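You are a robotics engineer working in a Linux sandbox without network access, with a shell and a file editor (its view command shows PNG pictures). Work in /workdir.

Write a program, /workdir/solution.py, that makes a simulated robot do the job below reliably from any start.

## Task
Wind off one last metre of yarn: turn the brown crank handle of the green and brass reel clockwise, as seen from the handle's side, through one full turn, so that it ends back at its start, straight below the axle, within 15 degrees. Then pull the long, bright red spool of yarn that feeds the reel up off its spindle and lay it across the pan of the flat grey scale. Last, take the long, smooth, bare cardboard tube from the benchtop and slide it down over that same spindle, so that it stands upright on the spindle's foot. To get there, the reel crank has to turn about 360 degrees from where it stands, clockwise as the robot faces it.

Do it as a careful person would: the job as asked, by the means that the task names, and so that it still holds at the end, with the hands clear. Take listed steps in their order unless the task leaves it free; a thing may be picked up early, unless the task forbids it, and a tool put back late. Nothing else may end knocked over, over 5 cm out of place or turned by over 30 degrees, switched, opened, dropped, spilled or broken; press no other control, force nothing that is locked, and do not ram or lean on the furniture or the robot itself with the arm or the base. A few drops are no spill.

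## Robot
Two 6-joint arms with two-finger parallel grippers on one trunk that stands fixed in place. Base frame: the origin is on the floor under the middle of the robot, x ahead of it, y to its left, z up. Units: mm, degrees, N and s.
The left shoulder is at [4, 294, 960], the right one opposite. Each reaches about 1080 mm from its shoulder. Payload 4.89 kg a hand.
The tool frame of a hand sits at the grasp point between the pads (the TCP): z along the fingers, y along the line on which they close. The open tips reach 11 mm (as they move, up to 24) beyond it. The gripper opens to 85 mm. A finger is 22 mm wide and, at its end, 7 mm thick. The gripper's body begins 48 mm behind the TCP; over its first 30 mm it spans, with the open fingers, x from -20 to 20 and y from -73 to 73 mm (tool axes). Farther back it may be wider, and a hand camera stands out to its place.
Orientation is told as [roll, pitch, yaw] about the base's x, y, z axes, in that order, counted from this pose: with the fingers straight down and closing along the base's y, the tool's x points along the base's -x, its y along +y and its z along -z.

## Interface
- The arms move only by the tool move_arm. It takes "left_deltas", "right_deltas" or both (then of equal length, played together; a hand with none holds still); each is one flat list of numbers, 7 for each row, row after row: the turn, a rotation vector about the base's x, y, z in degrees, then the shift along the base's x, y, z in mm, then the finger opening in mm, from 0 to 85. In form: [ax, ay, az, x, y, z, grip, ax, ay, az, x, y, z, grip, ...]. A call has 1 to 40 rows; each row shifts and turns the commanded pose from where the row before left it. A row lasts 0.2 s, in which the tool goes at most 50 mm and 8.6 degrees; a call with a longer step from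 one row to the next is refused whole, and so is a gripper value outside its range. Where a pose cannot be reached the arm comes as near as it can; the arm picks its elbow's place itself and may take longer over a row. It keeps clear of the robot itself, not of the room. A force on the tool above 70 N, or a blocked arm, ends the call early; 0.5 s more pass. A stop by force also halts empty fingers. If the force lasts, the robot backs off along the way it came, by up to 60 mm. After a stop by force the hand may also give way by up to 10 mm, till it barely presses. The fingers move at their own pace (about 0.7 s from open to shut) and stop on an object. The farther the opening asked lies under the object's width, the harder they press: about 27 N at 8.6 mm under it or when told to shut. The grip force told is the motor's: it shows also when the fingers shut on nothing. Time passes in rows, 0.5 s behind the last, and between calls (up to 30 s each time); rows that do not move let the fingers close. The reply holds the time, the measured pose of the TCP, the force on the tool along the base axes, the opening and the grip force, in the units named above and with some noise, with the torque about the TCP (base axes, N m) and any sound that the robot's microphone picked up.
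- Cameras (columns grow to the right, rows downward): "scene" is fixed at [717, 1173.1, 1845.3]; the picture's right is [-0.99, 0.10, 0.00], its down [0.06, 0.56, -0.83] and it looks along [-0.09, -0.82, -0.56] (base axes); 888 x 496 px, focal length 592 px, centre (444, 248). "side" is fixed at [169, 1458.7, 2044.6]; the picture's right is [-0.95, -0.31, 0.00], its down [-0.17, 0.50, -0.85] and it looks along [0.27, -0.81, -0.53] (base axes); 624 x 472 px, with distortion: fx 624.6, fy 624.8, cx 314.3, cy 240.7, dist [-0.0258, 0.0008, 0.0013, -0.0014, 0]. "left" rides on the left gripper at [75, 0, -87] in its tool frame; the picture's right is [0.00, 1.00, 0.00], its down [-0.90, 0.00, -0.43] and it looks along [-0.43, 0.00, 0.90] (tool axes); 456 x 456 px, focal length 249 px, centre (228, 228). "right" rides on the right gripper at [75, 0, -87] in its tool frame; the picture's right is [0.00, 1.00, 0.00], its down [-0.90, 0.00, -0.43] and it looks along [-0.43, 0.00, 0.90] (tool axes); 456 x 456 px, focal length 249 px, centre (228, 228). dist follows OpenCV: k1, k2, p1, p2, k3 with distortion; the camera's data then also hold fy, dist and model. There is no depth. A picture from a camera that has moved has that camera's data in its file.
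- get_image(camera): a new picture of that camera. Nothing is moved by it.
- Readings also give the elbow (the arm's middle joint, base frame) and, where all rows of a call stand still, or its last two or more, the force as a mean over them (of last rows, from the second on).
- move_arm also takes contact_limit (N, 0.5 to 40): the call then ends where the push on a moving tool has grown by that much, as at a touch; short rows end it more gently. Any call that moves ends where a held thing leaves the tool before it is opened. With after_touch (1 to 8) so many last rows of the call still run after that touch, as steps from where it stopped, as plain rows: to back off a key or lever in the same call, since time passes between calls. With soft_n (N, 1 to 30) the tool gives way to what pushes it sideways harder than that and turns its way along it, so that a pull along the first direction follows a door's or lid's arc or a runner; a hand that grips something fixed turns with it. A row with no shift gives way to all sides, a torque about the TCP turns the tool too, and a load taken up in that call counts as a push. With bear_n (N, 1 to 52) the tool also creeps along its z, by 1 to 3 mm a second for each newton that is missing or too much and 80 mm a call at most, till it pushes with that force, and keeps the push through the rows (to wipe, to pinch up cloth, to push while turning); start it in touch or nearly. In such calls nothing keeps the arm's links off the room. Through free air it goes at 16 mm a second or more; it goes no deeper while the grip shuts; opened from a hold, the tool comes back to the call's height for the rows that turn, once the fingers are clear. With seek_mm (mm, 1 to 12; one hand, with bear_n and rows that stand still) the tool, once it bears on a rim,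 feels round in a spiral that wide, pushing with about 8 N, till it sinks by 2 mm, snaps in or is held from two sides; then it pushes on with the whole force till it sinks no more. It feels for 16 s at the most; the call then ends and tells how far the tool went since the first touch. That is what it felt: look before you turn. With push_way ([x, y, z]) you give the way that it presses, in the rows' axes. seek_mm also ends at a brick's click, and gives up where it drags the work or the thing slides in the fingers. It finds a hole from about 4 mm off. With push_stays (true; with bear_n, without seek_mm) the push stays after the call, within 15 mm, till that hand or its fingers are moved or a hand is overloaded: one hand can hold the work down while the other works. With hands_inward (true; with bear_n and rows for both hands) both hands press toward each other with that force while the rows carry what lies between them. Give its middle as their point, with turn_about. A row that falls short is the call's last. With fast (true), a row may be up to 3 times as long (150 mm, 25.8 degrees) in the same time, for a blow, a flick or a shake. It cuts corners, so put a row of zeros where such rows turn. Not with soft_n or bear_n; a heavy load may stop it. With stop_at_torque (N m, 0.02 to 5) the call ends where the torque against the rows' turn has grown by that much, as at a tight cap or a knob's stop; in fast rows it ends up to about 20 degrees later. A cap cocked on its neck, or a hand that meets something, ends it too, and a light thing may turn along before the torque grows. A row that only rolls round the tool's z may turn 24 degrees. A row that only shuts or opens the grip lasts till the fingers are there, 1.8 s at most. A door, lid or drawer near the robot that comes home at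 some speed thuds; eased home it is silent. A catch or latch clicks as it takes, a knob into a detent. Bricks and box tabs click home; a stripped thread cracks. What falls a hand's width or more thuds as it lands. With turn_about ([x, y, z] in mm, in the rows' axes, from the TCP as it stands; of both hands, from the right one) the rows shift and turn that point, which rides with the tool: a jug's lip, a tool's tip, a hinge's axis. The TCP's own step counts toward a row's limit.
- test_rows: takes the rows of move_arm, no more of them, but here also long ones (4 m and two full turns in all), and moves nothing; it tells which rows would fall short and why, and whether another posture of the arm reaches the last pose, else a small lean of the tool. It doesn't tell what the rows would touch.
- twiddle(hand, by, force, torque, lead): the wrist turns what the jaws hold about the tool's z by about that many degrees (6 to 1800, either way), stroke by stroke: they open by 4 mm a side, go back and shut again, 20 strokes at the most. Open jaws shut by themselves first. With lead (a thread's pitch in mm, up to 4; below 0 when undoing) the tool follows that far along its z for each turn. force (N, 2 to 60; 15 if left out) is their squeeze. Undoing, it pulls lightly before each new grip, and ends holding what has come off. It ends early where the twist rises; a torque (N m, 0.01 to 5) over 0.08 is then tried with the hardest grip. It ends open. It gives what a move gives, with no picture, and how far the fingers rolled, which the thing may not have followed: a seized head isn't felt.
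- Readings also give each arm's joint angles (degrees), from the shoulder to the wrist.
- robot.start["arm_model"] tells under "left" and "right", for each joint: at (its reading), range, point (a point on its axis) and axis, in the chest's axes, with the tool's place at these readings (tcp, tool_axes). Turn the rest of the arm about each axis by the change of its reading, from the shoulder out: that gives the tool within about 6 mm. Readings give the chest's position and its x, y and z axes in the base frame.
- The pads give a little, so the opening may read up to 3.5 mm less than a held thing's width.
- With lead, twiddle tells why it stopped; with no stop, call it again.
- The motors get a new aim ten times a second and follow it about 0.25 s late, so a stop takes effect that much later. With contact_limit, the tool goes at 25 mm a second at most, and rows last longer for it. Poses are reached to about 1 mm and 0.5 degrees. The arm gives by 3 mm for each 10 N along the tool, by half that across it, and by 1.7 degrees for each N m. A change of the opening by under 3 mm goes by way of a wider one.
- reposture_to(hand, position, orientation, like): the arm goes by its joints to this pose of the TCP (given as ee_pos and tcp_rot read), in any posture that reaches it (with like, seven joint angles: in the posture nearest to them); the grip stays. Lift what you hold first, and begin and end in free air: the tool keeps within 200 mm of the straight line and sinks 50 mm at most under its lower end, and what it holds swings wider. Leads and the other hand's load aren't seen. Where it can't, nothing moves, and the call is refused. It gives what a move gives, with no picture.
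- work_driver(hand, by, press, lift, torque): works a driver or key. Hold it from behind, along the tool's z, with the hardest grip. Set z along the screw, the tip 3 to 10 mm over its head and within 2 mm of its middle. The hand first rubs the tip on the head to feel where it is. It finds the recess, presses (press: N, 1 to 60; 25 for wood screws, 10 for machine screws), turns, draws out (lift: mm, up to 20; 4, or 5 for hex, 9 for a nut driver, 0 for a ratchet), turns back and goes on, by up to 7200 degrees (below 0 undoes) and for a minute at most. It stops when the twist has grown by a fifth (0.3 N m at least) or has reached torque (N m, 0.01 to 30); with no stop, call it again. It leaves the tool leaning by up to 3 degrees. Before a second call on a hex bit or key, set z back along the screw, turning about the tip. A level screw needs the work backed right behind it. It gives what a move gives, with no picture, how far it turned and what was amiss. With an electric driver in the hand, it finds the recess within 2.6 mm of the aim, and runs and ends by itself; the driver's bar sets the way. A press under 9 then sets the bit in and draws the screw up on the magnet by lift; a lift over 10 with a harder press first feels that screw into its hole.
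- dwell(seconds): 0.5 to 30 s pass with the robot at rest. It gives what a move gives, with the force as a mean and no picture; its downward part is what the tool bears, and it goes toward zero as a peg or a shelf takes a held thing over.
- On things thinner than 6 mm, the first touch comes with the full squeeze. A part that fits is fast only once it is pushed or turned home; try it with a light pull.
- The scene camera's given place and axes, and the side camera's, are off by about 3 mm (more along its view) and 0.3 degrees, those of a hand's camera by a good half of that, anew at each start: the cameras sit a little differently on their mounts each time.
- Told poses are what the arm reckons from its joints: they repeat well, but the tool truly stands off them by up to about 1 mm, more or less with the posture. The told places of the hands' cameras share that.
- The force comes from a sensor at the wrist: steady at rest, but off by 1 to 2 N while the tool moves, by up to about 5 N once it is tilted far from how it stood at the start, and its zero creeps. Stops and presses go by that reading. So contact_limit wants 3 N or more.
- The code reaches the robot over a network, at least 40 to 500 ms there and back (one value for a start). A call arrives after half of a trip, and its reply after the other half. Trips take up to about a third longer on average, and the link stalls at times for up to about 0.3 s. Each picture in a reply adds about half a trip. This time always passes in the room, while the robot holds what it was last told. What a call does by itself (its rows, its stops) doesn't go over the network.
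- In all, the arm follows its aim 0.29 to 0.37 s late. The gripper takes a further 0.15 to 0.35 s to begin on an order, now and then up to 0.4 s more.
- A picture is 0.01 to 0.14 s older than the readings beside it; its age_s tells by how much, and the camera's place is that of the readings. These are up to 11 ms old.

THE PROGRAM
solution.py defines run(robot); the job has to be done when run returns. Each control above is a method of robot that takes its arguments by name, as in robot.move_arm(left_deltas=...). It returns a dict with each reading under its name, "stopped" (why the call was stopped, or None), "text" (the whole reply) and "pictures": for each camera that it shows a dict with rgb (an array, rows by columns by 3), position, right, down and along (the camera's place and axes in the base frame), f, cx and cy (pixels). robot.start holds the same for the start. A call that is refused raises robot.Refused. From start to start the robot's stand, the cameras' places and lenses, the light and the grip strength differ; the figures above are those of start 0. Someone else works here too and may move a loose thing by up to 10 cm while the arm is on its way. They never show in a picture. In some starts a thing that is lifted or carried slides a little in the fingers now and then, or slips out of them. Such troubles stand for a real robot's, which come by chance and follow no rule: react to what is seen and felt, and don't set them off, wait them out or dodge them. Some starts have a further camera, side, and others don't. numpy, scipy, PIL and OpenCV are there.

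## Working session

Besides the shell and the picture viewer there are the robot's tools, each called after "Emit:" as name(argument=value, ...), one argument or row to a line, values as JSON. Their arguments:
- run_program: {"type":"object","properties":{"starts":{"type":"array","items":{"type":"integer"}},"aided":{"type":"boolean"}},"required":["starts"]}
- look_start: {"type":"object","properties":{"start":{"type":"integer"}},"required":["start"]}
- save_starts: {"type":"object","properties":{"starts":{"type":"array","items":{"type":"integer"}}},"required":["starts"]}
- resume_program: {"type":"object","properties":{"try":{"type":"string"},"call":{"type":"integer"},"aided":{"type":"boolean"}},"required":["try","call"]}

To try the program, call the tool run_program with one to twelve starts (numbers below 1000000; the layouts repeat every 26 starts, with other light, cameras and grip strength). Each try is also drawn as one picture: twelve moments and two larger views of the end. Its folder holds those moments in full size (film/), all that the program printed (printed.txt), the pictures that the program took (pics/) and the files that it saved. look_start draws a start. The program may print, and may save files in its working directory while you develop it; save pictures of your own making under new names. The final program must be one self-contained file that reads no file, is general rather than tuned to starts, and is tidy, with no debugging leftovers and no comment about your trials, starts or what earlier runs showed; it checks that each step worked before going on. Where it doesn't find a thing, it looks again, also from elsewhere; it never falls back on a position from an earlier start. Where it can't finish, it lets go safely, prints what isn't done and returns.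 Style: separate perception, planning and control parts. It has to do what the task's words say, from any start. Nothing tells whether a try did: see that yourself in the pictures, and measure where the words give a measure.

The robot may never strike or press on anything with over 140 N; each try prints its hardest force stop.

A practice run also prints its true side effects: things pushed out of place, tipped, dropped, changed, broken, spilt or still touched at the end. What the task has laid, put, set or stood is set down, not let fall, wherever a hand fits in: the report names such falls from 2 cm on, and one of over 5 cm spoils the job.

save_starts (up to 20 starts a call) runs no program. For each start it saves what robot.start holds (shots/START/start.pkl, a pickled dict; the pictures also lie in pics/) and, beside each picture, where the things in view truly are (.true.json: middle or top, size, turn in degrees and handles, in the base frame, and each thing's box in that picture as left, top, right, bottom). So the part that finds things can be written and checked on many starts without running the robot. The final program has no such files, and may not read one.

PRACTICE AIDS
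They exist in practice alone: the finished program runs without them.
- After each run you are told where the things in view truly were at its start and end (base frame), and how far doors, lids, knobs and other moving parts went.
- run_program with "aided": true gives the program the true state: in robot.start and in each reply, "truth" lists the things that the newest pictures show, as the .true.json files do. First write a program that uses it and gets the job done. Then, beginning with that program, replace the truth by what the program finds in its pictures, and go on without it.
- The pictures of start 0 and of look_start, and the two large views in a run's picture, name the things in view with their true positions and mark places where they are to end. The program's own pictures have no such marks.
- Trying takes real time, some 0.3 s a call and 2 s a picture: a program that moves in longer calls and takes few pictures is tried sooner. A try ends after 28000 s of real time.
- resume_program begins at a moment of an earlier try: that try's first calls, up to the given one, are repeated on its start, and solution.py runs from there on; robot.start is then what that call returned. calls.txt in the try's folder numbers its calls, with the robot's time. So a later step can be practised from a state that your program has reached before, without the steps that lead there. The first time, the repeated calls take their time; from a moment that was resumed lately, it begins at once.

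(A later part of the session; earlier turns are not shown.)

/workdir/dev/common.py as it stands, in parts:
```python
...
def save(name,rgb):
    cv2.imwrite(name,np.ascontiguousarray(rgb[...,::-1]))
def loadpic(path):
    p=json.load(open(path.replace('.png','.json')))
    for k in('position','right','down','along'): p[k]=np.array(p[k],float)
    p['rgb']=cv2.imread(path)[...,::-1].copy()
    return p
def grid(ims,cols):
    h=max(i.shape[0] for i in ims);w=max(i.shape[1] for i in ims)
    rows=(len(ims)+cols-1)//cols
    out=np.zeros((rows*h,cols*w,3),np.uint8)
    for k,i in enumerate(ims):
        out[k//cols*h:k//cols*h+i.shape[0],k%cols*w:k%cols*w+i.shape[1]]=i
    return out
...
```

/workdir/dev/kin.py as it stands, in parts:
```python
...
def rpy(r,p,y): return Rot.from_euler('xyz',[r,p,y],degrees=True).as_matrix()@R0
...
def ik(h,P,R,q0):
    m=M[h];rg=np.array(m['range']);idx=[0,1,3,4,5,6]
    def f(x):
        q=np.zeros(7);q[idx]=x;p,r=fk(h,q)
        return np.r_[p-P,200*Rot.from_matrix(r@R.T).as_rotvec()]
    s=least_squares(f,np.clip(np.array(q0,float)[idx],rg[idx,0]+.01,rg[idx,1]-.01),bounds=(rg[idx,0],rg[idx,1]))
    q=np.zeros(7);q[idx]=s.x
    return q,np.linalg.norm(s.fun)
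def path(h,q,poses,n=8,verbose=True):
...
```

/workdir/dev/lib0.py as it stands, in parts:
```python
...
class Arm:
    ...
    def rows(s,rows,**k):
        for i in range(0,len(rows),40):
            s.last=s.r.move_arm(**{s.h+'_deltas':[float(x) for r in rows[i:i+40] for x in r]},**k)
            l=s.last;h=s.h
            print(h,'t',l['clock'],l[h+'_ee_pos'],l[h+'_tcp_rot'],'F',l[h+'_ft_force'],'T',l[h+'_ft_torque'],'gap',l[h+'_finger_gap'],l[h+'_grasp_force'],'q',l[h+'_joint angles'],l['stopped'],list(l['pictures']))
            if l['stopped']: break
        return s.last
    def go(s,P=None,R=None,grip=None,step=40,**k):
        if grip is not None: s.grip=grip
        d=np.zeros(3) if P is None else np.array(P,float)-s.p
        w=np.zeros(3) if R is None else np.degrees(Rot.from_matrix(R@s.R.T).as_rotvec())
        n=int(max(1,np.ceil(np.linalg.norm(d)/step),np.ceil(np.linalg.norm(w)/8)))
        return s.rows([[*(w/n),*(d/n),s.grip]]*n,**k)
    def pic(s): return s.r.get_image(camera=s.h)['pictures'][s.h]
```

View /workdir/dev/a.png

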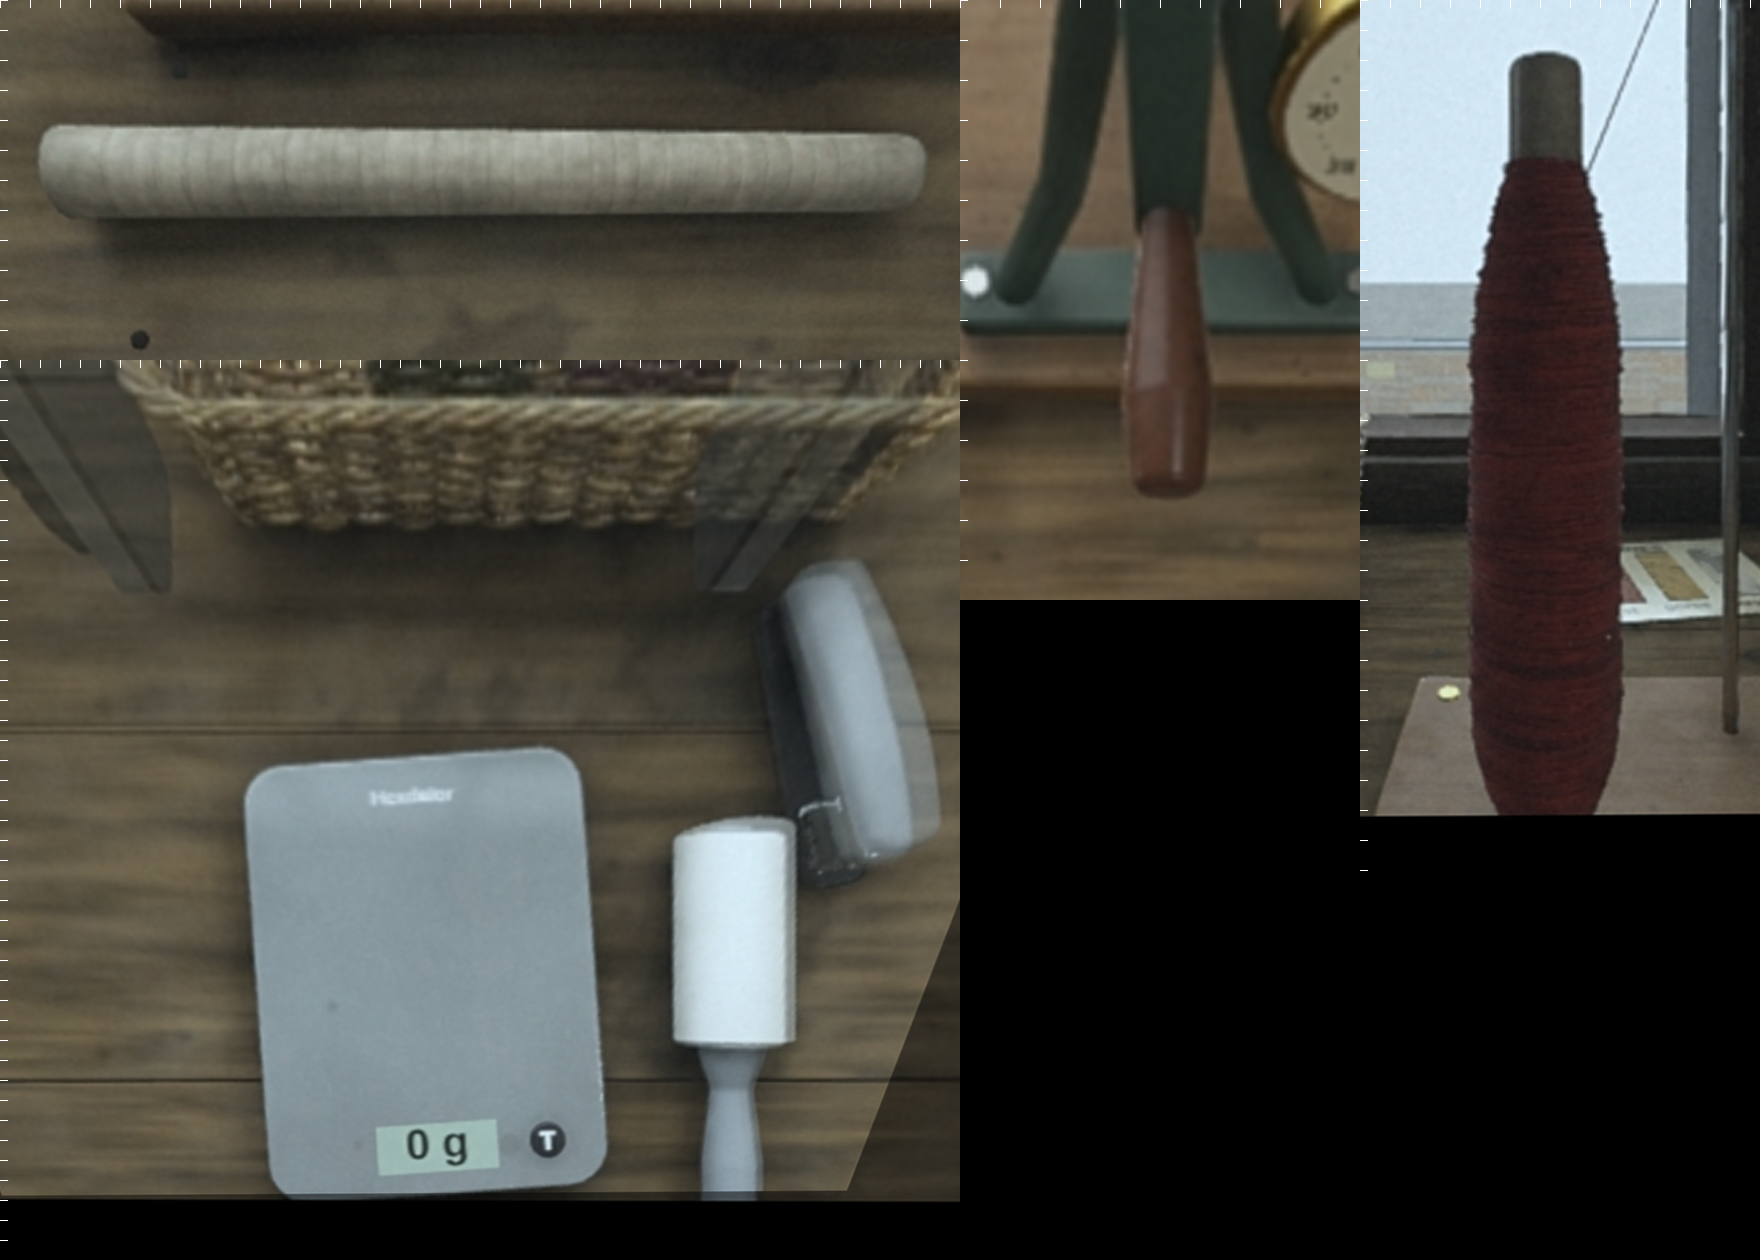

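```bash
cd /workdir/dev; python3 -c "
from kin import *
def Rx(a): return Rot.from_euler('x',a,degrees=True).as_matrix()
for X,Y in [(700,60),(850,-40),(750,-40)]:
    print('crank',X,Y)
    q,e=ik('right',[X-300,Y-330,1250],rpy(0,-90,0),[0,-20,0,110,0,-90,-175]);print(q,e)
    q=path('right',q,[([X-300,Y-330,1250],Rx(180)@rpy(0,-90,0))],n=1)
    q,e=ik('right',[X-300,Y-330,1250],Rx(180)@rpy(0,-90,0),[0,-20,0,110,0,-90,0]);print(q,e)
    q=path('right',q,[([X-290,Y-330,1017],Rx(180)@rpy(0,-90,0)),([X-290,Y-330,1017],Rx(90)@rpy(0,-90,0))]+[([X-207,Y-330+68*np.sin(np.radians(a)),1085-68*np.cos(np.radians(a))],Rx(8+a*344/360)@rpy(0,-90,0)) for a in range(0,361,90)])
"; cd ..; cat dev/lib0.py > solution.py; cat >> solution.py <<'E'
def Rx(a): return Rot.from_euler('x',a,degrees=True).as_matrix()
def run(robot):
    T={t['name']:t for t in robot.start['truth']}
    X,Y,_=T['threaded madder yarn cop']['centre']
    L=Arm(robot,'left');Rr=Arm(robot,'right')
    Rr.go([X-300,Y-330,1120],rpy(0,-60,0))
    Rr.go([X-260,Y-330,1047],rpy(0,-60,0),grip=50)
    Rr.go([X-207,Y-330,1017],rpy(0,-60,0),step=15)
    Rr.go(grip=18);Rr.pic()
    def c(a): return np.array([0,68*np.sin(np.radians(a)),-68*np.cos(np.radians(a))])
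    for a0 in range(0,360,30):
        Rr.rows([[0,0,0,*(c(a+5)-c(a)),18] for a in range(a0,a0+30,5)])
        print([t['now'] for t in Rr.last['truth'] if t['name']=='reel crank'])
        if a0 in(60,150,240):
            r=robot.get_image(camera='right');print([t['now'] for t in r['truth'] if t['name']=='reel crank'])
    Rr.go(grip=50);Rr.go([X-260,Y-330,1047]);Rr.pic()
E
```

```text
crank 700 60
[   9.03715709  -38.6367561     0.          119.63586429   -9.79003898
  -99.21283026 -175.        ] 17.243636864783518
[ 400 -270 1250] q [  8. -39.   0. 120.  -9. -98.   0.] err 0.0 elbow [-206. -453. 1290.] w1 [ 177. -396. 1350.] w2 [ 158. -270. 1350.] w3 [ 258. -270. 1250.]
[ 8.47281512e+00 -3.91563452e+01  0.00000000e+00  1.20298336e+02
 -8.85376316e+00 -9.84794219e+01  9.70398882e-04] 5.032401590268049e-13
[ 410 -270 1017] q [  8. -28.   0. 152.  34. -98.   0.] err 0.0 elbow [-137. -440. 1336.] w1 [ 185. -396. 1117.] w2 [ 168. -270. 1117.] w3 [ 268. -270. 1017.]
[ 410 -270 1017] q [  8. -28.   0. 152.  34. -98. -90.] err 0.0 elbow [-137. -440. 1336.] w1 [ 185. -396. 1117.] w2 [ 168. -270. 1117.] w3 [ 268. -270. 1017.]
[ 493. -270. 1017.] q [   5.  -13.    0.  144.   41.  -95. -172.] err 0.0 elbow [ -33. -421. 1375.] w1 [ 261. -396. 1117.] w2 [ 251. -270. 1117.] w3 [ 351. -270. 1017.]
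[ 493. -202. 1085.] q [  21.  -12.    0.  131.   29. -111.  -86.] err 0.0 elbow [ -22. -444. 1376.] w1 [ 297. -320. 1185.] w2 [ 251. -202. 1185.] w3 [ 351. -202. 1085.]
[ 493. -270. 1153.] q [  5. -25.   0. 129.  14. -95.   0.] err 0.0 elbow [-118. -428. 1346.] w1 [ 261. -396. 1253.] w2 [ 251. -270. 1253.] w3 [ 351. -270. 1153.]
[ 493. -338. 1085.] q [-17. -29.   0. 141.  22. -73.  86.] err 0.0 elbow [-133. -354. 1333.] w1 [ 214. -459. 1185.] w2 [ 251. -338. 1185.] w3 [ 351. -338. 1085.]
[ 493. -270. 1017.] q [  5. -13.   0. 144.  41. -95. 172.] err 0.0 elbow [ -33. -421. 1375.] w1 [ 261. -396. 1117.] w2 [ 251. -270. 1117.] w3 [ 351. -270. 1017.]
crank 850 -40
[ -20.91660746  -25.2030432     0.          115.443564      2.03900026
  -68.86226011 -175.        ] 16.308532364483572
[ 550 -370 1250] q [-21. -25.   0. 114.  -1. -69.   0.] err 0.0 elbow [-104. -351. 1346.] w1 [ 263. -489. 1350.] w2 [ 308. -370. 1350.] w3 [ 408. -370. 1250.]
[-2.05687923e+01 -2.46772792e+01  0.00000000e+00  1.14130703e+02
 -5.42161021e-01 -6.94378145e+01  2.52778364e-03] 2.309157946156115e-13
[ 560 -370 1017] q [-20.  -9.   0. 141.  42. -70.   0.] err 0.0 elbow [   2. -392. 1380.] w1 [ 275. -490. 1117.] w2 [ 318. -370. 1117.] w3 [ 418. -370. 1017.]
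[ 560 -370 1017] q [-20.  -9.   0. 141.  42. -70. -90.] err 0.0 elbow [ 1.00e+00 -3.92e+02  1.38e+03] w1 [ 275. -490. 1117.] w2 [ 318. -370. 1117.] w3 [ 418. -370. 1017.]
[ 643. -370. 1017.] q [ -15.    4.    0.  129.   43.  -75. -172.] err 0.0 elbow [  91. -421. 1384.] w1 [ 369. -493. 1117.] w2 [ 401. -370. 1117.] w3 [ 501. -370. 1017.]
[ 643. -302. 1085.] q [ -3.  -0.   0. 121.  31. -87. -86.] err 0.0 elbow [  58. -413. 1385.] w1 [ 395. -429. 1185.] w2 [ 401. -302. 1185.] w3 [ 501. -302. 1085.]
[ 643. -370. 1153.] q [-15.  -7.   0. 116.  19. -75.   0.] err 0.0 elbow [  11. -400. 1382.] w1 [ 369. -493. 1253.] w2 [ 401. -370. 1253.] w3 [ 501. -370. 1153.]
[ 643. -438. 1085.] q [-26.  -3.   0. 124.  31. -64.  86.] err 0.0 elbow [  42. -403. 1384.] w1 [ 345. -552. 1185.] w2 [ 401. -438. 1185.] w3 [ 501. -438. 1085.]
[ 643. -370. 1017.] q [-15.   4.   0. 129.  43. -75. 172.] err 0.0 elbow [  91. -421. 1384.] w1 [ 369. -493. 1117.] w2 [ 401. -370. 1117.] w3 [ 501. -370. 1017.]
crank 750 -40
[ -43.22313688  -47.2011445     0.          123.84114059   -9.91299716
  -46.16863064 -175.        ] 12.980557172039362
[ 450 -370 1250] q [-40. -45.   0. 122. -13. -50.   0.] err 0.0 elbow [-165. -220. 1260.] w1 [ 126. -467. 1350.] w2 [ 208. -370. 1350.] w3 [ 308. -370. 1250.]
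[-4.03620082e+01 -4.51322708e+01  0.00000000e+00  1.21845900e+02
 -1.32812297e+01 -4.96445985e+01  3.93785800e-03] 1.2007235955605504e-11
[ 460 -370 1017] q [-36. -35.   0. 154.  29. -54.   0.] err 0.0 elbow [-133. -269. 1307.] w1 [ 143. -472. 1117.] w2 [ 218. -370. 1117.] w3 [ 318. -370. 1017.]
[ 460 -370 1017] q [-36. -35.   0. 154.  29. -54. -90.] err 0.0 elbow [-133. -269. 1307.] w1 [ 143. -472. 1117.] w2 [ 218. -370. 1117.] w3 [ 318. -370. 1017.]
[ 543. -370. 1017.] q [ -21.  -12.    0.  143.   41.  -69. -172.] err 0.0 elbow [ -20. -382. 1376.] w1 [ 255. -488. 1117.] w2 [ 301. -370. 1117.] w3 [ 401. -370. 1017.]
[ 543. -302. 1085.] q [ -4. -15.   0. 134.  28. -86. -86.] err 0.0 elbow [ -53. -405. 1370.] w1 [ 292. -429. 1185.] w2 [ 301. -302. 1185.] w3 [ 401. -302. 1085.]
[ 543. -370. 1153.] q [-21. -24.   0. 128.  14. -69.   0.] err 0.0 elbow [-100. -350. 1348.] w1 [ 255. -488. 1253.] w2 [ 301. -370. 1253.] w3 [ 401. -370. 1153.]
[ 543. -438. 1085.] q [-38. -21.   0. 137.  26. -52.  86.] err 0.0 elbow [ -55. -322. 1357.] w1 [ 223. -538. 1185.] w2 [ 301. -438. 1185.] w3 [ 401. -438. 1085.]
[ 543. -370. 1017.] q [-21. -12.   0. 143.  41. -69. 172.] err 0.0 elbow [ -20. -382. 1376.] w1 [ 255. -488. 1117.] w2 [ 301. -370. 1117.] w3 [ 401. -370. 1017.]
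```

Emit:
run_program(
  starts=[4],
  aided=true,
)

```text
start 4: the program ran to its end; ended at 39 s after 23 calls; force stops 0; side effects: none; picture: runs/004_start4/film.png
truly, at the start (base frame, mm): reel crank middle [727.0, -370.0, 1079.0], turned to 0.0 degrees (shut 0.0, open 360.0); threaded madder yarn cop middle [750.0, -40.0, 1018.0], turned -90.0 degrees; yarn scale pan top [708.0, 351.0, 868.0], turned -86.0 degrees; empty paper tube middle [550.0, -90.0, 864.0], turned 90.0 degrees; wrap reel middle [750.0, -255.0, 1045.0], turned -90.0 degrees
truly, at the end (base frame, mm): reel crank middle [727.0, -370.0, 1079.0], turned to 359.2 degrees (shut 0.0, open 360.0); threaded madder yarn cop middle [750.0, -40.0, 1018.0], turned -90.0 degrees; yarn scale pan top [708.0, 351.0, 868.0], turned -86.0 degrees; empty paper tube middle [550.0, -90.0, 864.0], turned 90.0 degrees; wrap reel middle [750.0, -255.0, 1045.0], turned -90.0 degrees; metre pointer middle [621.0, -447.0, 1013.0], turned to 9.0 degrees (shut 0.0, open 360.0); magnifying glass middle [390.0, -480.0, 859.0], turned -75.0 degrees; pass stamp middle [560.0, -630.0, 889.0], turned -90.0 degrees; left bench drawer middle [480.0, -255.0, 707.0], slid to 0.0 (shut 0.0, open 330.0); ink pad middle [740.0, -640.0, 858.0], turned -90.0 degrees; paper lot card middle [360.0, -700.0, 850.0], its own corners [[320.0, -635.0, 850.0], [320.0, -765.0, 851.0], [400.0, -765.0, 850.0], [400.0, -635.0, 850.0]], 100% lying open; wad of wool waste middle [400.0, 15.0, 857.0], turned -40.0 degrees; wad of wool waste middle [460.0, 35.0, 857.0], turned -90.0 degrees
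truly, parts that move: reel crank turns from 0 (shut) to 360 (open) degrees: 0 at the start, -0.8 to 359.2 on the way, 359.2 at the end; left bench drawer slides from 0 (shut) to 330 (open) mm: 0 at the start, 0 to 0 on the way, 0 at the end; metre pointer turns from 0 (shut) to 360 (open) degrees: -0 at the start, -0 to 9 on the way, 9 at the end
1 13.6 q [-18.5, -2.4, 0.0, 150.1, 206.2, 74.2, -9.8] None []
right t 10.3 [543.2, -336.7, 1026.2] [-0.2, -59.9, 0.1] F [-0.1, -3.2, 2.9] T [0.14, 0.33, 0.06] gap 22.1 12.9 q [-10.9, -2.7, 0.0, 148.2, 204.9, 80.7, -5.6] None []
[29.4]
right t 12.4 [543.2, -312.0, 1051.1] [-0.3, -59.8, 0.3] F [0.0, -2.4, 1.7] T [0.1, 0.36, 0.09] gap 22.1 13.0 q [-5.5, -6.0, 0.0, 145.1, 198.8, 85.4, -2.9] None []
[58.6]
right t 14.4 [543.2, -302.4, 1084.1] [-0.2, -59.8, 0.2] F [-1.0, 0.4, 0.2] T [0.13, 0.32, 0.09] gap 22.1 13.5 q [-3.5, -10.7, 0.0, 141.9, 190.9, 87.0, -1.8] None []
[84.8]
[84.9]
right t 16.8 [543.1, -307.5, 1121.9] [0.4, -60.1, -0.1] F [0.8, 11.6, 5.7] T [0.13, 0.29, -0.02] gap 22.1 13.1 q [-5.0, -15.9, 0.0, 138.8, 183.0, 85.4, -2.4] None []
[113.3]
right t 18.9 [542.6, -334.7, 1148.0] [-0.1, -60.2, 0.3] F [-0.4, 5.2, 9.2] T [0.04, 0.3, 0.03] gap 22.1 13.1 q [-10.7, -20.4, 0.0, 137.2, 176.6, 80.6, -5.5] None []
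[148.5]
right t 20.9 [543.0, -371.2, 1154.5] [-0.1, -60.0, 0.1] F [-2.3, 0.9, 5.7] T [0.07, 0.33, 0.03] gap 22.3 13.6 q [-18.6, -23.0, 0.0, 137.3, 172.9, 74.0, -9.6] None []
[180.7]
[180.7]
right t 23.4 [543.1, -404.5, 1144.0] [0.1, -59.9, -0.1] F [0.6, 1.1, 4.1] T [0.13, 0.36, 0.07] gap 22.1 12.9 q [-26.1, -23.5, 0.0, 138.9, 172.5, 67.6, -13.8] None []
[210.4]
right t 26.0 [542.9, -429.7, 1118.5] [0.3, -59.9, -0.2] F [-0.3, 1.5, 1.7] T [-0.01, 0.41, -0.02] gap 22.1 13.1 q [-31.5, -21.5, 0.0, 141.9, 176.1, 63.0, -17.0] None []
[241.0]
right t 28.1 [542.9, -438.2, 1085.7] [0.0, -59.9, 0.1] F [0.7, 2.4, 4.5] T [0.11, 0.36, 0.11] gap 22.1 13.1 q [-33.1, -17.4, 0.0, 145.3, 183.3, 61.8, -18.1] None []
[269.6]
[269.6]
right t 31.1 [543.1, -431.0, 1050.1] [0.2, -59.9, -0.3] F [-1.3, -4.7, 3.0] T [0.1, 0.41, 0.17] gap 22.1 12.7 q [-31.6, -11.4, 0.0, 148.6, 192.9, 63.1, -17.0] None []
[296.6]
right t 33.1 [543.4, -406.5, 1025.1] [0.3, -59.8, -0.4] F [-1.7, -4.1, 1.0] T [0.12, 0.34, 0.13] gap 22.1 13.7 q [-26.4, -5.6, 0.0, 150.3, 201.8, 67.4, -13.8] None []
[327.8]
right t 35.2 [543.3, -371.1, 1016.4] [0.4, -59.9, -0.4] F [0.4, -3.2, 2.7] T [0.15, 0.42, 0.12] gap 22.1 13.9 q [-18.7, -2.2, 0.0, 150.2, 206.5, 73.8, -9.5] None []
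[359.2]
right t 36.9 [543.3, -371.0, 1016.4] [-0.5, -59.7, 0.5] F [-0.6, -1.1, 3.0] T [0.05, 0.33, 0.12] gap 49.9 0.0 q [-18.5, -2.4, 0.0, 150.0, 206.1, 74.3, -9.8] None []
right t 38.1 [489.5, -369.9, 1047.0] [-0.4, -60.0, 0.4] F [-0.3, -0.6, 2.8] T [0.02, 0.34, 0.07] gap 49.9 0.1 q [-23.5, -21.1, 0.0, 155.3, 192.0, 69.8, -12.4] None []
```

```bash
cd /workdir; cat dev/lib0.py > solution.py; cat >> solution.py <<'E'
def tr(r,n):
    for t in r.get('truth',[]):
        if n in t['name']: print('   TRUE',{k:v for k,v in t.items() if k!='box'})
def run(robot):
    T={t['name']:t for t in robot.start['truth']}
    X,Y,_=T['threaded madder yarn cop']['centre']
    S=np.array(T['yarn scale pan']['top']);U=np.array(T['empty paper tube']['centre'])
    L=Arm(robot,'left');Rr=Arm(robot,'right')
    Rr.go([X-300,Y-300,1200],rpy(0,-55,40))
    R=rpy(0,-60,-30);z=R[:,2];G=np.array([X,Y,1005.])-4*z
    L.go(G-120*z+[0,0,150],R);L.go(G-90*z);L.pic()
    L.go(G,step=20);L.go(grip=0);L.pic()
    L.go(G+[0,0,20],step=10);L.go(G+[0,0,140],step=20);Rr.pic()
    L.go(G+[0,0,260],step=20);L.pic();tr(robot.get_image(camera='right'),'cop')
    L.go([X-60,Y+200,1260])
    R2=rpy(0,30,-30);P=S+[0,0,25.5]-4*R2[:,2]
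    L.go(P+[0,0,200],R2);L.pic();L.go(P+[0,0,15]);tr(robot.get_image(camera='left'),'cop')
    L.go(P+[0,0,-10],step=3,contact_limit=4)
    L.go(grip=58);L.go(grip=85);L.go(L.p+[0,0,120]);tr(robot.get_image(camera='left'),'cop')
    L.go([X-200,Y,1150],rpy(0,-50,-10));L.pic()
    Rr.go([X-120,Y-150,1150],rpy(0,-50,50));Rr.pic()
    Rr.go([X-300,Y-300,1200],rpy(0,-55,40))
    R3=rpy(0,30,-90);P=U-4*R3[:,2]+[0,0,8]
    L.go(P+[0,0,150],R3);L.pic();L.go(P+[0,0,40],grip=60);L.pic();L.go(P,step=10,contact_limit=5)
    L.go(grip=0);L.go(P+[0,0,100]);tr(robot.get_image(camera='left'),'tube')
    L.go([X-200,Y+50,1200]);L.go([X-120,Y+50,1270],R);L.go(G+[0,0,270]);tr(robot.get_image(camera='right'),'tube');L.pic()
    L.go(G+[0,0,200],step=5,contact_limit=6);Rr.pic()
    L.go(G+[0,0,0],step=5,contact_limit=6);tr(robot.get_image(camera='right'),'tube')
    L.go(grip=60);L.go(L.p-100*z);L.pic();tr(robot.get_image(camera='right'),'tube')
E
```

```text
(no output)
```

Emit:
run_program(
  starts=[4],
  aided=true,
)

```text
start 4: the program ran to its end; ended at 82 s after 49 calls; force stops 0; side effects: empty paper tube was let fall 3 cm into its place; picture: runs/005_start4/film.png
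truly, at the start (base frame, mm): reel crank middle [727.0, -370.0, 1079.0], turned to 0.0 degrees (shut 0.0, open 360.0); threaded madder yarn cop middle [750.0, -40.0, 1018.0], turned -90.0 degrees; yarn scale pan top [708.0, 351.0, 868.0], turned -86.0 degrees; empty paper tube middle [550.0, -90.0, 864.0], turned 90.0 degrees; wrap reel middle [750.0, -255.0, 1045.0], turned -90.0 degrees
truly, at the end (base frame, mm): reel crank middle [727.0, -370.0, 1079.0], turned to 1.1 degrees (shut 0.0, open 360.0); threaded madder yarn cop middle [717.0, 346.0, 894.0], turned -120.0 degrees; yarn scale pan top [708.0, 351.0, 868.0], turned -86.0 degrees; empty paper tube middle [749.0, -40.0, 1018.0], turned -25.0 degrees; wrap reel middle [750.0, -255.0, 1045.0], turned -90.0 degrees; stapler arm middle [811.0, 150.0, 891.0], turned to -0.0 degrees (shut 0.0, open 9.0); lint roller drum middle [708.0, 201.0, 876.0], turned to -0.0 degrees (shut 0.0, open 360.0); lint roller middle [652.0, 201.0, 876.0], turned 0.0 degrees; stapler middle [810.0, 150.0, 866.0], turned 10.0 degrees; wad of wool waste middle [460.0, 35.0, 857.0], turned -90.0 degrees; wad of wool waste middle [400.0, 15.0, 857.0], turned -40.0 degrees; yarn scale tare button middle [608.0, 289.0, 869.0], slid to -0.0 (shut 0.0, open 2.0); magnifying glass middle [390.0, -480.0, 859.0], turned -75.0 degrees; wad of wool waste middle [345.0, 45.0, 857.0], turned 10.0 degrees; yarn scale middle [690.0, 350.0, 859.0], turned -86.0 degrees; heather yarn ball middle [987.0, 243.0, 895.0], turned 70.0 degrees
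truly, parts that move: reel crank turns from 0 (shut) to 360 (open) degrees: 0 at the start, 0 to 1.1 on the way, 1.1 at the end; stapler arm turns from 0 (shut) to 9 (open) degrees: -0 at the start, -0 to -0 on the way, -0 at the end; lint roller drum turns from 0 (shut) to 360 (open) degrees: -0 at the start, -0 to -0 on the way, -0 at the end; yarn scale tare button slides from 0 (shut) to 2 (open) mm: -0 at the start, -0 to -0 on the way, -0 at the end; metre pointer turns from 0 (shut) to 360 (open) degrees: 0 at the start, 0 to 0 on the way, 0 at the end; left bench drawer slides from 0 (shut) to 330 (open) mm: 0 at the start, 0 to 0 on the way, 0 at the end
 [0.6, 0.1, 0.0] T [0.0, 0.07, 0.04] gap 60.5 0.1 q [42.5, 47.2, 0.0, 55.5, 81.7, 111.3, -43.5] None []
left t 54.6 [550.0, -92.4, 875.4] [-0.1, 29.6, -90.1] F [0.0, 0.3, 0.0] T [-0.03, 0.01, -0.03] gap 60.5 0.1 q [42.6, 49.1, 0.0, 58.2, 86.2, 111.3, -43.5] None []
left t 56.2 [550.4, -92.9, 876.2] [0.0, 29.6, -90.0] F [0.9, 0.5, 2.3] T [-0.09, 0.05, 0.03] gap 27.1 22.4 q [42.6, 49.0, 0.0, 58.2, 86.2, 111.3, -43.5] None []
left t 57.7 [549.1, -91.4, 974.7] [-0.1, 29.6, -90.1] F [-0.2, 0.5, -0.7] T [0.0, -0.03, -0.03] gap 26.9 22.0 q [42.5, 45.6, 0.0, 49.8, 74.3, 111.3, -43.5] None []
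   TRUE {'name': 'empty paper tube', 'centre': [549.0, -89.0, 962.0], 'size': [30.0, 30.0, 280.0], 'yaw': 40.0, 'tilt': 91, 'foot_top_z': [946.0, 979.0]}
left t 60.3 [550.0, 9.7, 1200.2] [-0.1, 29.6, -90.1] F [0.8, 0.3, -0.8] T [0.03, 0.08, 0.04] gap 26.9 22.7 q [36.5, 35.6, 0.0, 34.0, 50.8, 113.3, -49.6] None []
left t 64.0 [630.6, 9.8, 1270.6] [0.3, -60.1, -29.9] F [0.5, 1.2, -0.6] T [-0.07, 0.01, -0.09] gap 27.1 23.6 q [22.6, 5.7, 0.0, 95.9, 161.4, 83.9, -3.7] None []
left t 65.6 [746.2, -38.3, 1276.6] [0.4, -60.0, -30.1] F [-0.5, 0.7, 0.0] T [0.01, 0.0, 0.01] gap 27.1 21.8 q [22.6, 22.3, 0.0, 73.7, 155.8, 83.9, -3.8] None []
   TRUE {'name': 'empty paper tube', 'centre': [757.0, -44.0, 1274.0], 'size': [30.0, 30.0, 280.0], 'yaw': -29.0, 'tilt': 1, 'foot_top_z': [1133.0, 1414.0]}
left t 70.0 [747.9, -38.7, 1206.9] [0.3, -60.0, -30.1] F [0.3, 0.6, -0.1] T [0.0, 0.06, -0.01] gap 27.1 22.4 q [22.5, 24.4, 0.0, 81.2, 165.4, 83.8, -3.8] None []
left t 77.3 [747.1, -38.0, 1059.2] [0.1, -59.6, -29.8] F [-3.9, 1.6, -4.4] T [0.04, 0.1, 0.0] gap 26.9 22.8 q [22.5, 32.6, 0.0, 91.9, 183.9, 83.8, -3.7] stopped in row 31 (left hand): the force on the tool changed by as much as was asked; the commanded pose now lies on the row's line, as far along as the tool got []
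   TRUE {'name': 'empty paper tube', 'centre': [759.0, -45.0, 1056.0], 'size': [30.0, 30.0, 280.0], 'yaw': -29.0, 'tilt': 5, 'foot_top_z': [915.0, 1197.0]}
left t 79.8 [746.9, -38.0, 1059.3] [0.1, -59.6, -29.8] F [-0.1, 0.0, 0.1] T [0.02, 0.02, 0.05] gap 60.7 0.0 q [22.5, 32.6, 0.0, 92.0, 184.0, 83.8, -3.7] None []
left t 81.2 [672.6, 5.1, 1112.1] [0.2, -60.2, -29.9] F [0.6, 0.6, -0.2] T [-0.01, 0.04, -0.02] gap 60.5 0.1 q [21.2, 18.8, 0.0, 104.8, 183.5, 82.7, -4.3] None []
   TRUE {'name': 'empty paper tube', 'centre': [749.0, -40.0, 1018.0], 'size': [30.0, 30.0, 280.0], 'yaw': -25.0, 'tilt': 0, 'foot_top_z': [878.0, 1158.0]}
```

```bash
cd /workdir; head -26 runs/005_start4/printed.txt | cut -c1-230; cd dev; cat > show.py <<'E'
import sys
from common import *
run=sys.argv[1];sel=sys.argv[2] if len(sys.argv)>2 else 'all';sc=float(sys.argv[3]) if len(sys.argv)>3 else 1
cols=int(sys.argv[4]) if len(sys.argv)>4 else 4
d=glob.glob(f'/workdir/runs/{run}*')[0]
fs=[f for f in sorted(glob.glob(d+'/pics/*.png')) if '/000_' not in f]
if sel!='all':
    ks=[int(x) for x in sel.split(',')];fs=[f for f in fs if int(f.split('/')[-1].split('_')[0]) in ks]
ims=[]
for f in fs:
    i=loadpic(f)['rgb']
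    if 'left' in f.split('/')[-1] or 'right' in f.split('/')[-1]: i=i[::-1,::-1]
    i=cv2.resize(i,None,fx=sc,fy=sc,interpolation=cv2.INTER_CUBIC if sc>=1 else cv2.INTER_AREA).copy()
    cv2.putText(i,f.split('/')[-1][:-4],(5,16),0,.55,(255,255,0),1);ims.append(i)
save('/workdir/dev/a.png',grid(ims,cols))
E
python3 show.py 005 all 1 4
```

```text
right t 2.6 [450.9, -339.9, 1200.3] [0.0, -55.2, 39.8] F [-0.6, -0.6, 2.0] T [-0.12, 0.14, -0.03] gap 85.2 0.1 q [-44.7, -42.2, 0.0, 124.9, 90.4, 35.2, -80.5] None []
left t 5.4 [656.7, 14.6, 1217.1] [-0.2, -59.9, -29.9] F [-0.3, 0.3, 0.5] T [0.06, 0.06, 0.04] gap 85.2 0.0 q [20.7, 9.9, 0.0, 98.9, 168.4, 81.9, -4.6] None []
left t 7.2 [679.7, 0.2, 1052.4] [-0.2, -60.1, -29.9] F [0.7, 0.1, 0.7] T [0.07, 0.15, -0.01] gap 85.2 0.0 q [21.3, 24.8, 0.0, 106.6, 191.1, 82.4, -4.3] None []
left t 9.7 [747.7, -38.1, 1006.8] [-0.2, -59.9, -29.9] F [-0.3, 0.7, 0.4] T [0.03, 0.06, 0.02] gap 85.2 0.0 q [22.3, 37.1, 0.0, 93.9, 190.7, 83.3, -3.8] None []
left t 12.3 [747.3, -38.5, 1007.2] [0.0, -59.9, -30.0] F [-0.1, -2.2, 0.3] T [-0.21, -0.08, 0.01] gap 41.3 20.9 q [22.4, 37.1, 0.0, 93.9, 190.7, 83.4, -3.8] None []
left t 13.9 [747.7, -38.8, 1018.1] [-0.2, -59.1, -29.7] F [-1.3, -0.1, -20.3] T [-0.12, -0.04, -0.11] gap 40.3 20.5 q [22.5, 35.9, 0.0, 93.3, 188.1, 83.6, -3.7] None []
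left t 16.2 [746.6, -37.0, 1156.1] [-0.1, -60.1, -29.9] F [0.3, 0.0, -1.0] T [0.04, 0.08, 0.02] gap 34.3 19.1 q [22.3, 26.4, 0.0, 86.2, 172.4, 83.3, -3.8] None []
left t 18.6 [747.4, -38.6, 1266.1] [-0.1, -60.0, -29.9] F [0.1, 0.2, -1.3] T [0.03, 0.05, 0.03] gap 34.3 19.5 q [22.4, 22.6, 0.0, 74.9, 157.4, 83.4, -3.8] None []
   TRUE {'name': 'threaded madder yarn cop', 'centre': [751.0, -41.0, 1275.0], 'size': [51.0, 51.0, 280.0], 'yaw': -88.0, 'tilt': 1, 'foot_top_z': [1134.0, 1415.0]}
left t 21.4 [689.4, 159.6, 1259.8] [-0.1, -60.1, -29.9] F [0.0, 0.0, -0.8] T [0.05, 0.05, 0.06] gap 34.3 19.3 q [2.7, 2.4, 0.0, 100.5, 160.0, 66.5, -14.4] None []
left t 25.5 [710.6, 350.6, 1097.1] [-0.2, 30.3, -30.4] F [-0.6, -0.3, -1.9] T [0.06, -0.04, -0.06] gap 34.3 19.3 q [-0.3, 41.4, 0.0, 38.0, 52.7, 104.7, -27.1] None []
left t 28.6 [708.4, 350.1, 912.2] [-0.1, 30.2, -30.4] F [0.1, -0.8, -2.0] T [0.13, 0.06, -0.08] gap 34.3 19.8 q [-0.2, 42.5, 0.0, 63.4, 79.2, 104.7, -27.0] None []
   TRUE {'name': 'threaded madder yarn cop', 'centre': [716.0, 346.0, 907.0], 'size': [51.0, 51.0, 280.0], 'yaw': -120.0, 'tilt': 89, 'foot_top_z': [870.0, 945.0]}
left t 31.1 [709.2, 350.3, 899.3] [-0.2, 30.3, -30.4] F [-0.1, -0.7, -1.2] T [0.15, 0.09, -0.05] gap 34.3 18.8 q [-0.2, 43.1, 0.0, 64.2, 80.6, 104.7, -27.1] stopped in row 7 (left hand): the force on the tool changed by as much as
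left t 32.5 [709.3, 350.3, 899.4] [-0.2, 30.2, -30.4] F [0.3, -0.4, -0.8] T [0.09, 0.08, -0.05] gap 58.3 0.0 q [-0.2, 43.1, 0.0, 64.2, 80.6, 104.7, -27.1] None []
left t 34.0 [709.3, 350.3, 899.4] [-0.2, 30.3, -30.4] F [0.2, -0.2, -1.1] T [0.08, 0.09, -0.04] gap 85.2 0.0 q [-0.2, 43.1, 0.0, 64.2, 80.6, 104.7, -27.1] None []
left t 35.5 [709.3, 350.6, 1019.1] [-0.2, 30.1, -30.4] F [0.1, -0.4, -1.3] T [0.13, 0.09, -0.04] gap 85.2 0.1 q [-0.3, 39.9, 0.0, 52.0, 65.3, 104.7, -27.1] None []
   TRUE {'name': 'threaded madder yarn cop', 'centre': [717.0, 346.0, 894.0], 'size': [51.0, 51.0, 280.0], 'yaw': -120.0, 'tilt': 90, 'foot_top_z': [858.0, 929.0]}
left t 40.0 [550.6, -41.0, 1150.0] [-0.4, -49.8, -9.5] F [0.2, 0.6, 0.8] T [-0.01, 0.15, -0.03] gap 85.2 0.0 q [39.6, 10.4, 0.0, 101.1, 157.3, 112.2, 20.5] None []
right t 42.4 [626.6, -192.9, 1148.1] [0.8, -49.9, 48.1] F [-14.6, -8.1, -2.3] T [0.21, -0.02, -0.87] gap 85.9 0.7 q [-6.1, -2.2, 0.0, 112.6, 144.6, 51.1, -42.2] None []
right t 44.8 [452.8, -337.7, 1202.1] [-1.3, -55.1, 42.2] F [-0.8, -0.5, 1.8] T [-0.12, 0.14, -0.07] gap 85.2 0.1 q [-43.8, -41.4, 0.0, 124.3, 90.8, 35.3, -81.4] None []
left t 49.3 [550.5, -91.1, 1025.4] [-0.1, 29.6, -90.1] F [0.6, 0.1, 0.5] T [-0.02, 0.08, 0.02] gap 85.2 0.0 q [42.5, 45.4, 0.0, 42.7, 67.0, 111.3, -43.6] None []
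left t 51.7 [549.6, -91.7, 915.8] [-0.1, 29.6, -90.1] F [0.6, 0.1, 0.0] T [0.0, 0.07, 0.04] gap 60.5 0.1 q [42.5, 47.2, 0.0, 55.5, 81.7, 111.3, -43.5] None []
left t 54.6 [550.0, -92.4, 875.4] [-0.1, 29.6, -90.1] F [0.0, 0.3, 0.0] T [-0.03, 0.01, -0.03] gap 60.5 0.1 q [42.6, 49.1, 0.0, 58.2, 86.2, 111.3, -43.5] None []
left t 56.2 [550.4, -92.9, 876.2] [0.0, 29.6, -90.0] F [0.9, 0.5, 2.3] T [-0.09, 0.05, 0.03] gap 27.1 22.4 q [42.6, 49.0, 0.0, 58.2, 86.2, 111.3, -43.5] None []
left t 57.7 [549.1, -91.4, 974.7] [-0.1, 29.6, -90.1] F [-0.2, 0.5, -0.7] T [0.0, -0.03, -0.03] gap 26.9 22.0 q [42.5, 45.6, 0.0, 49.8, 74.3, 111.3, -43.5] None []
```

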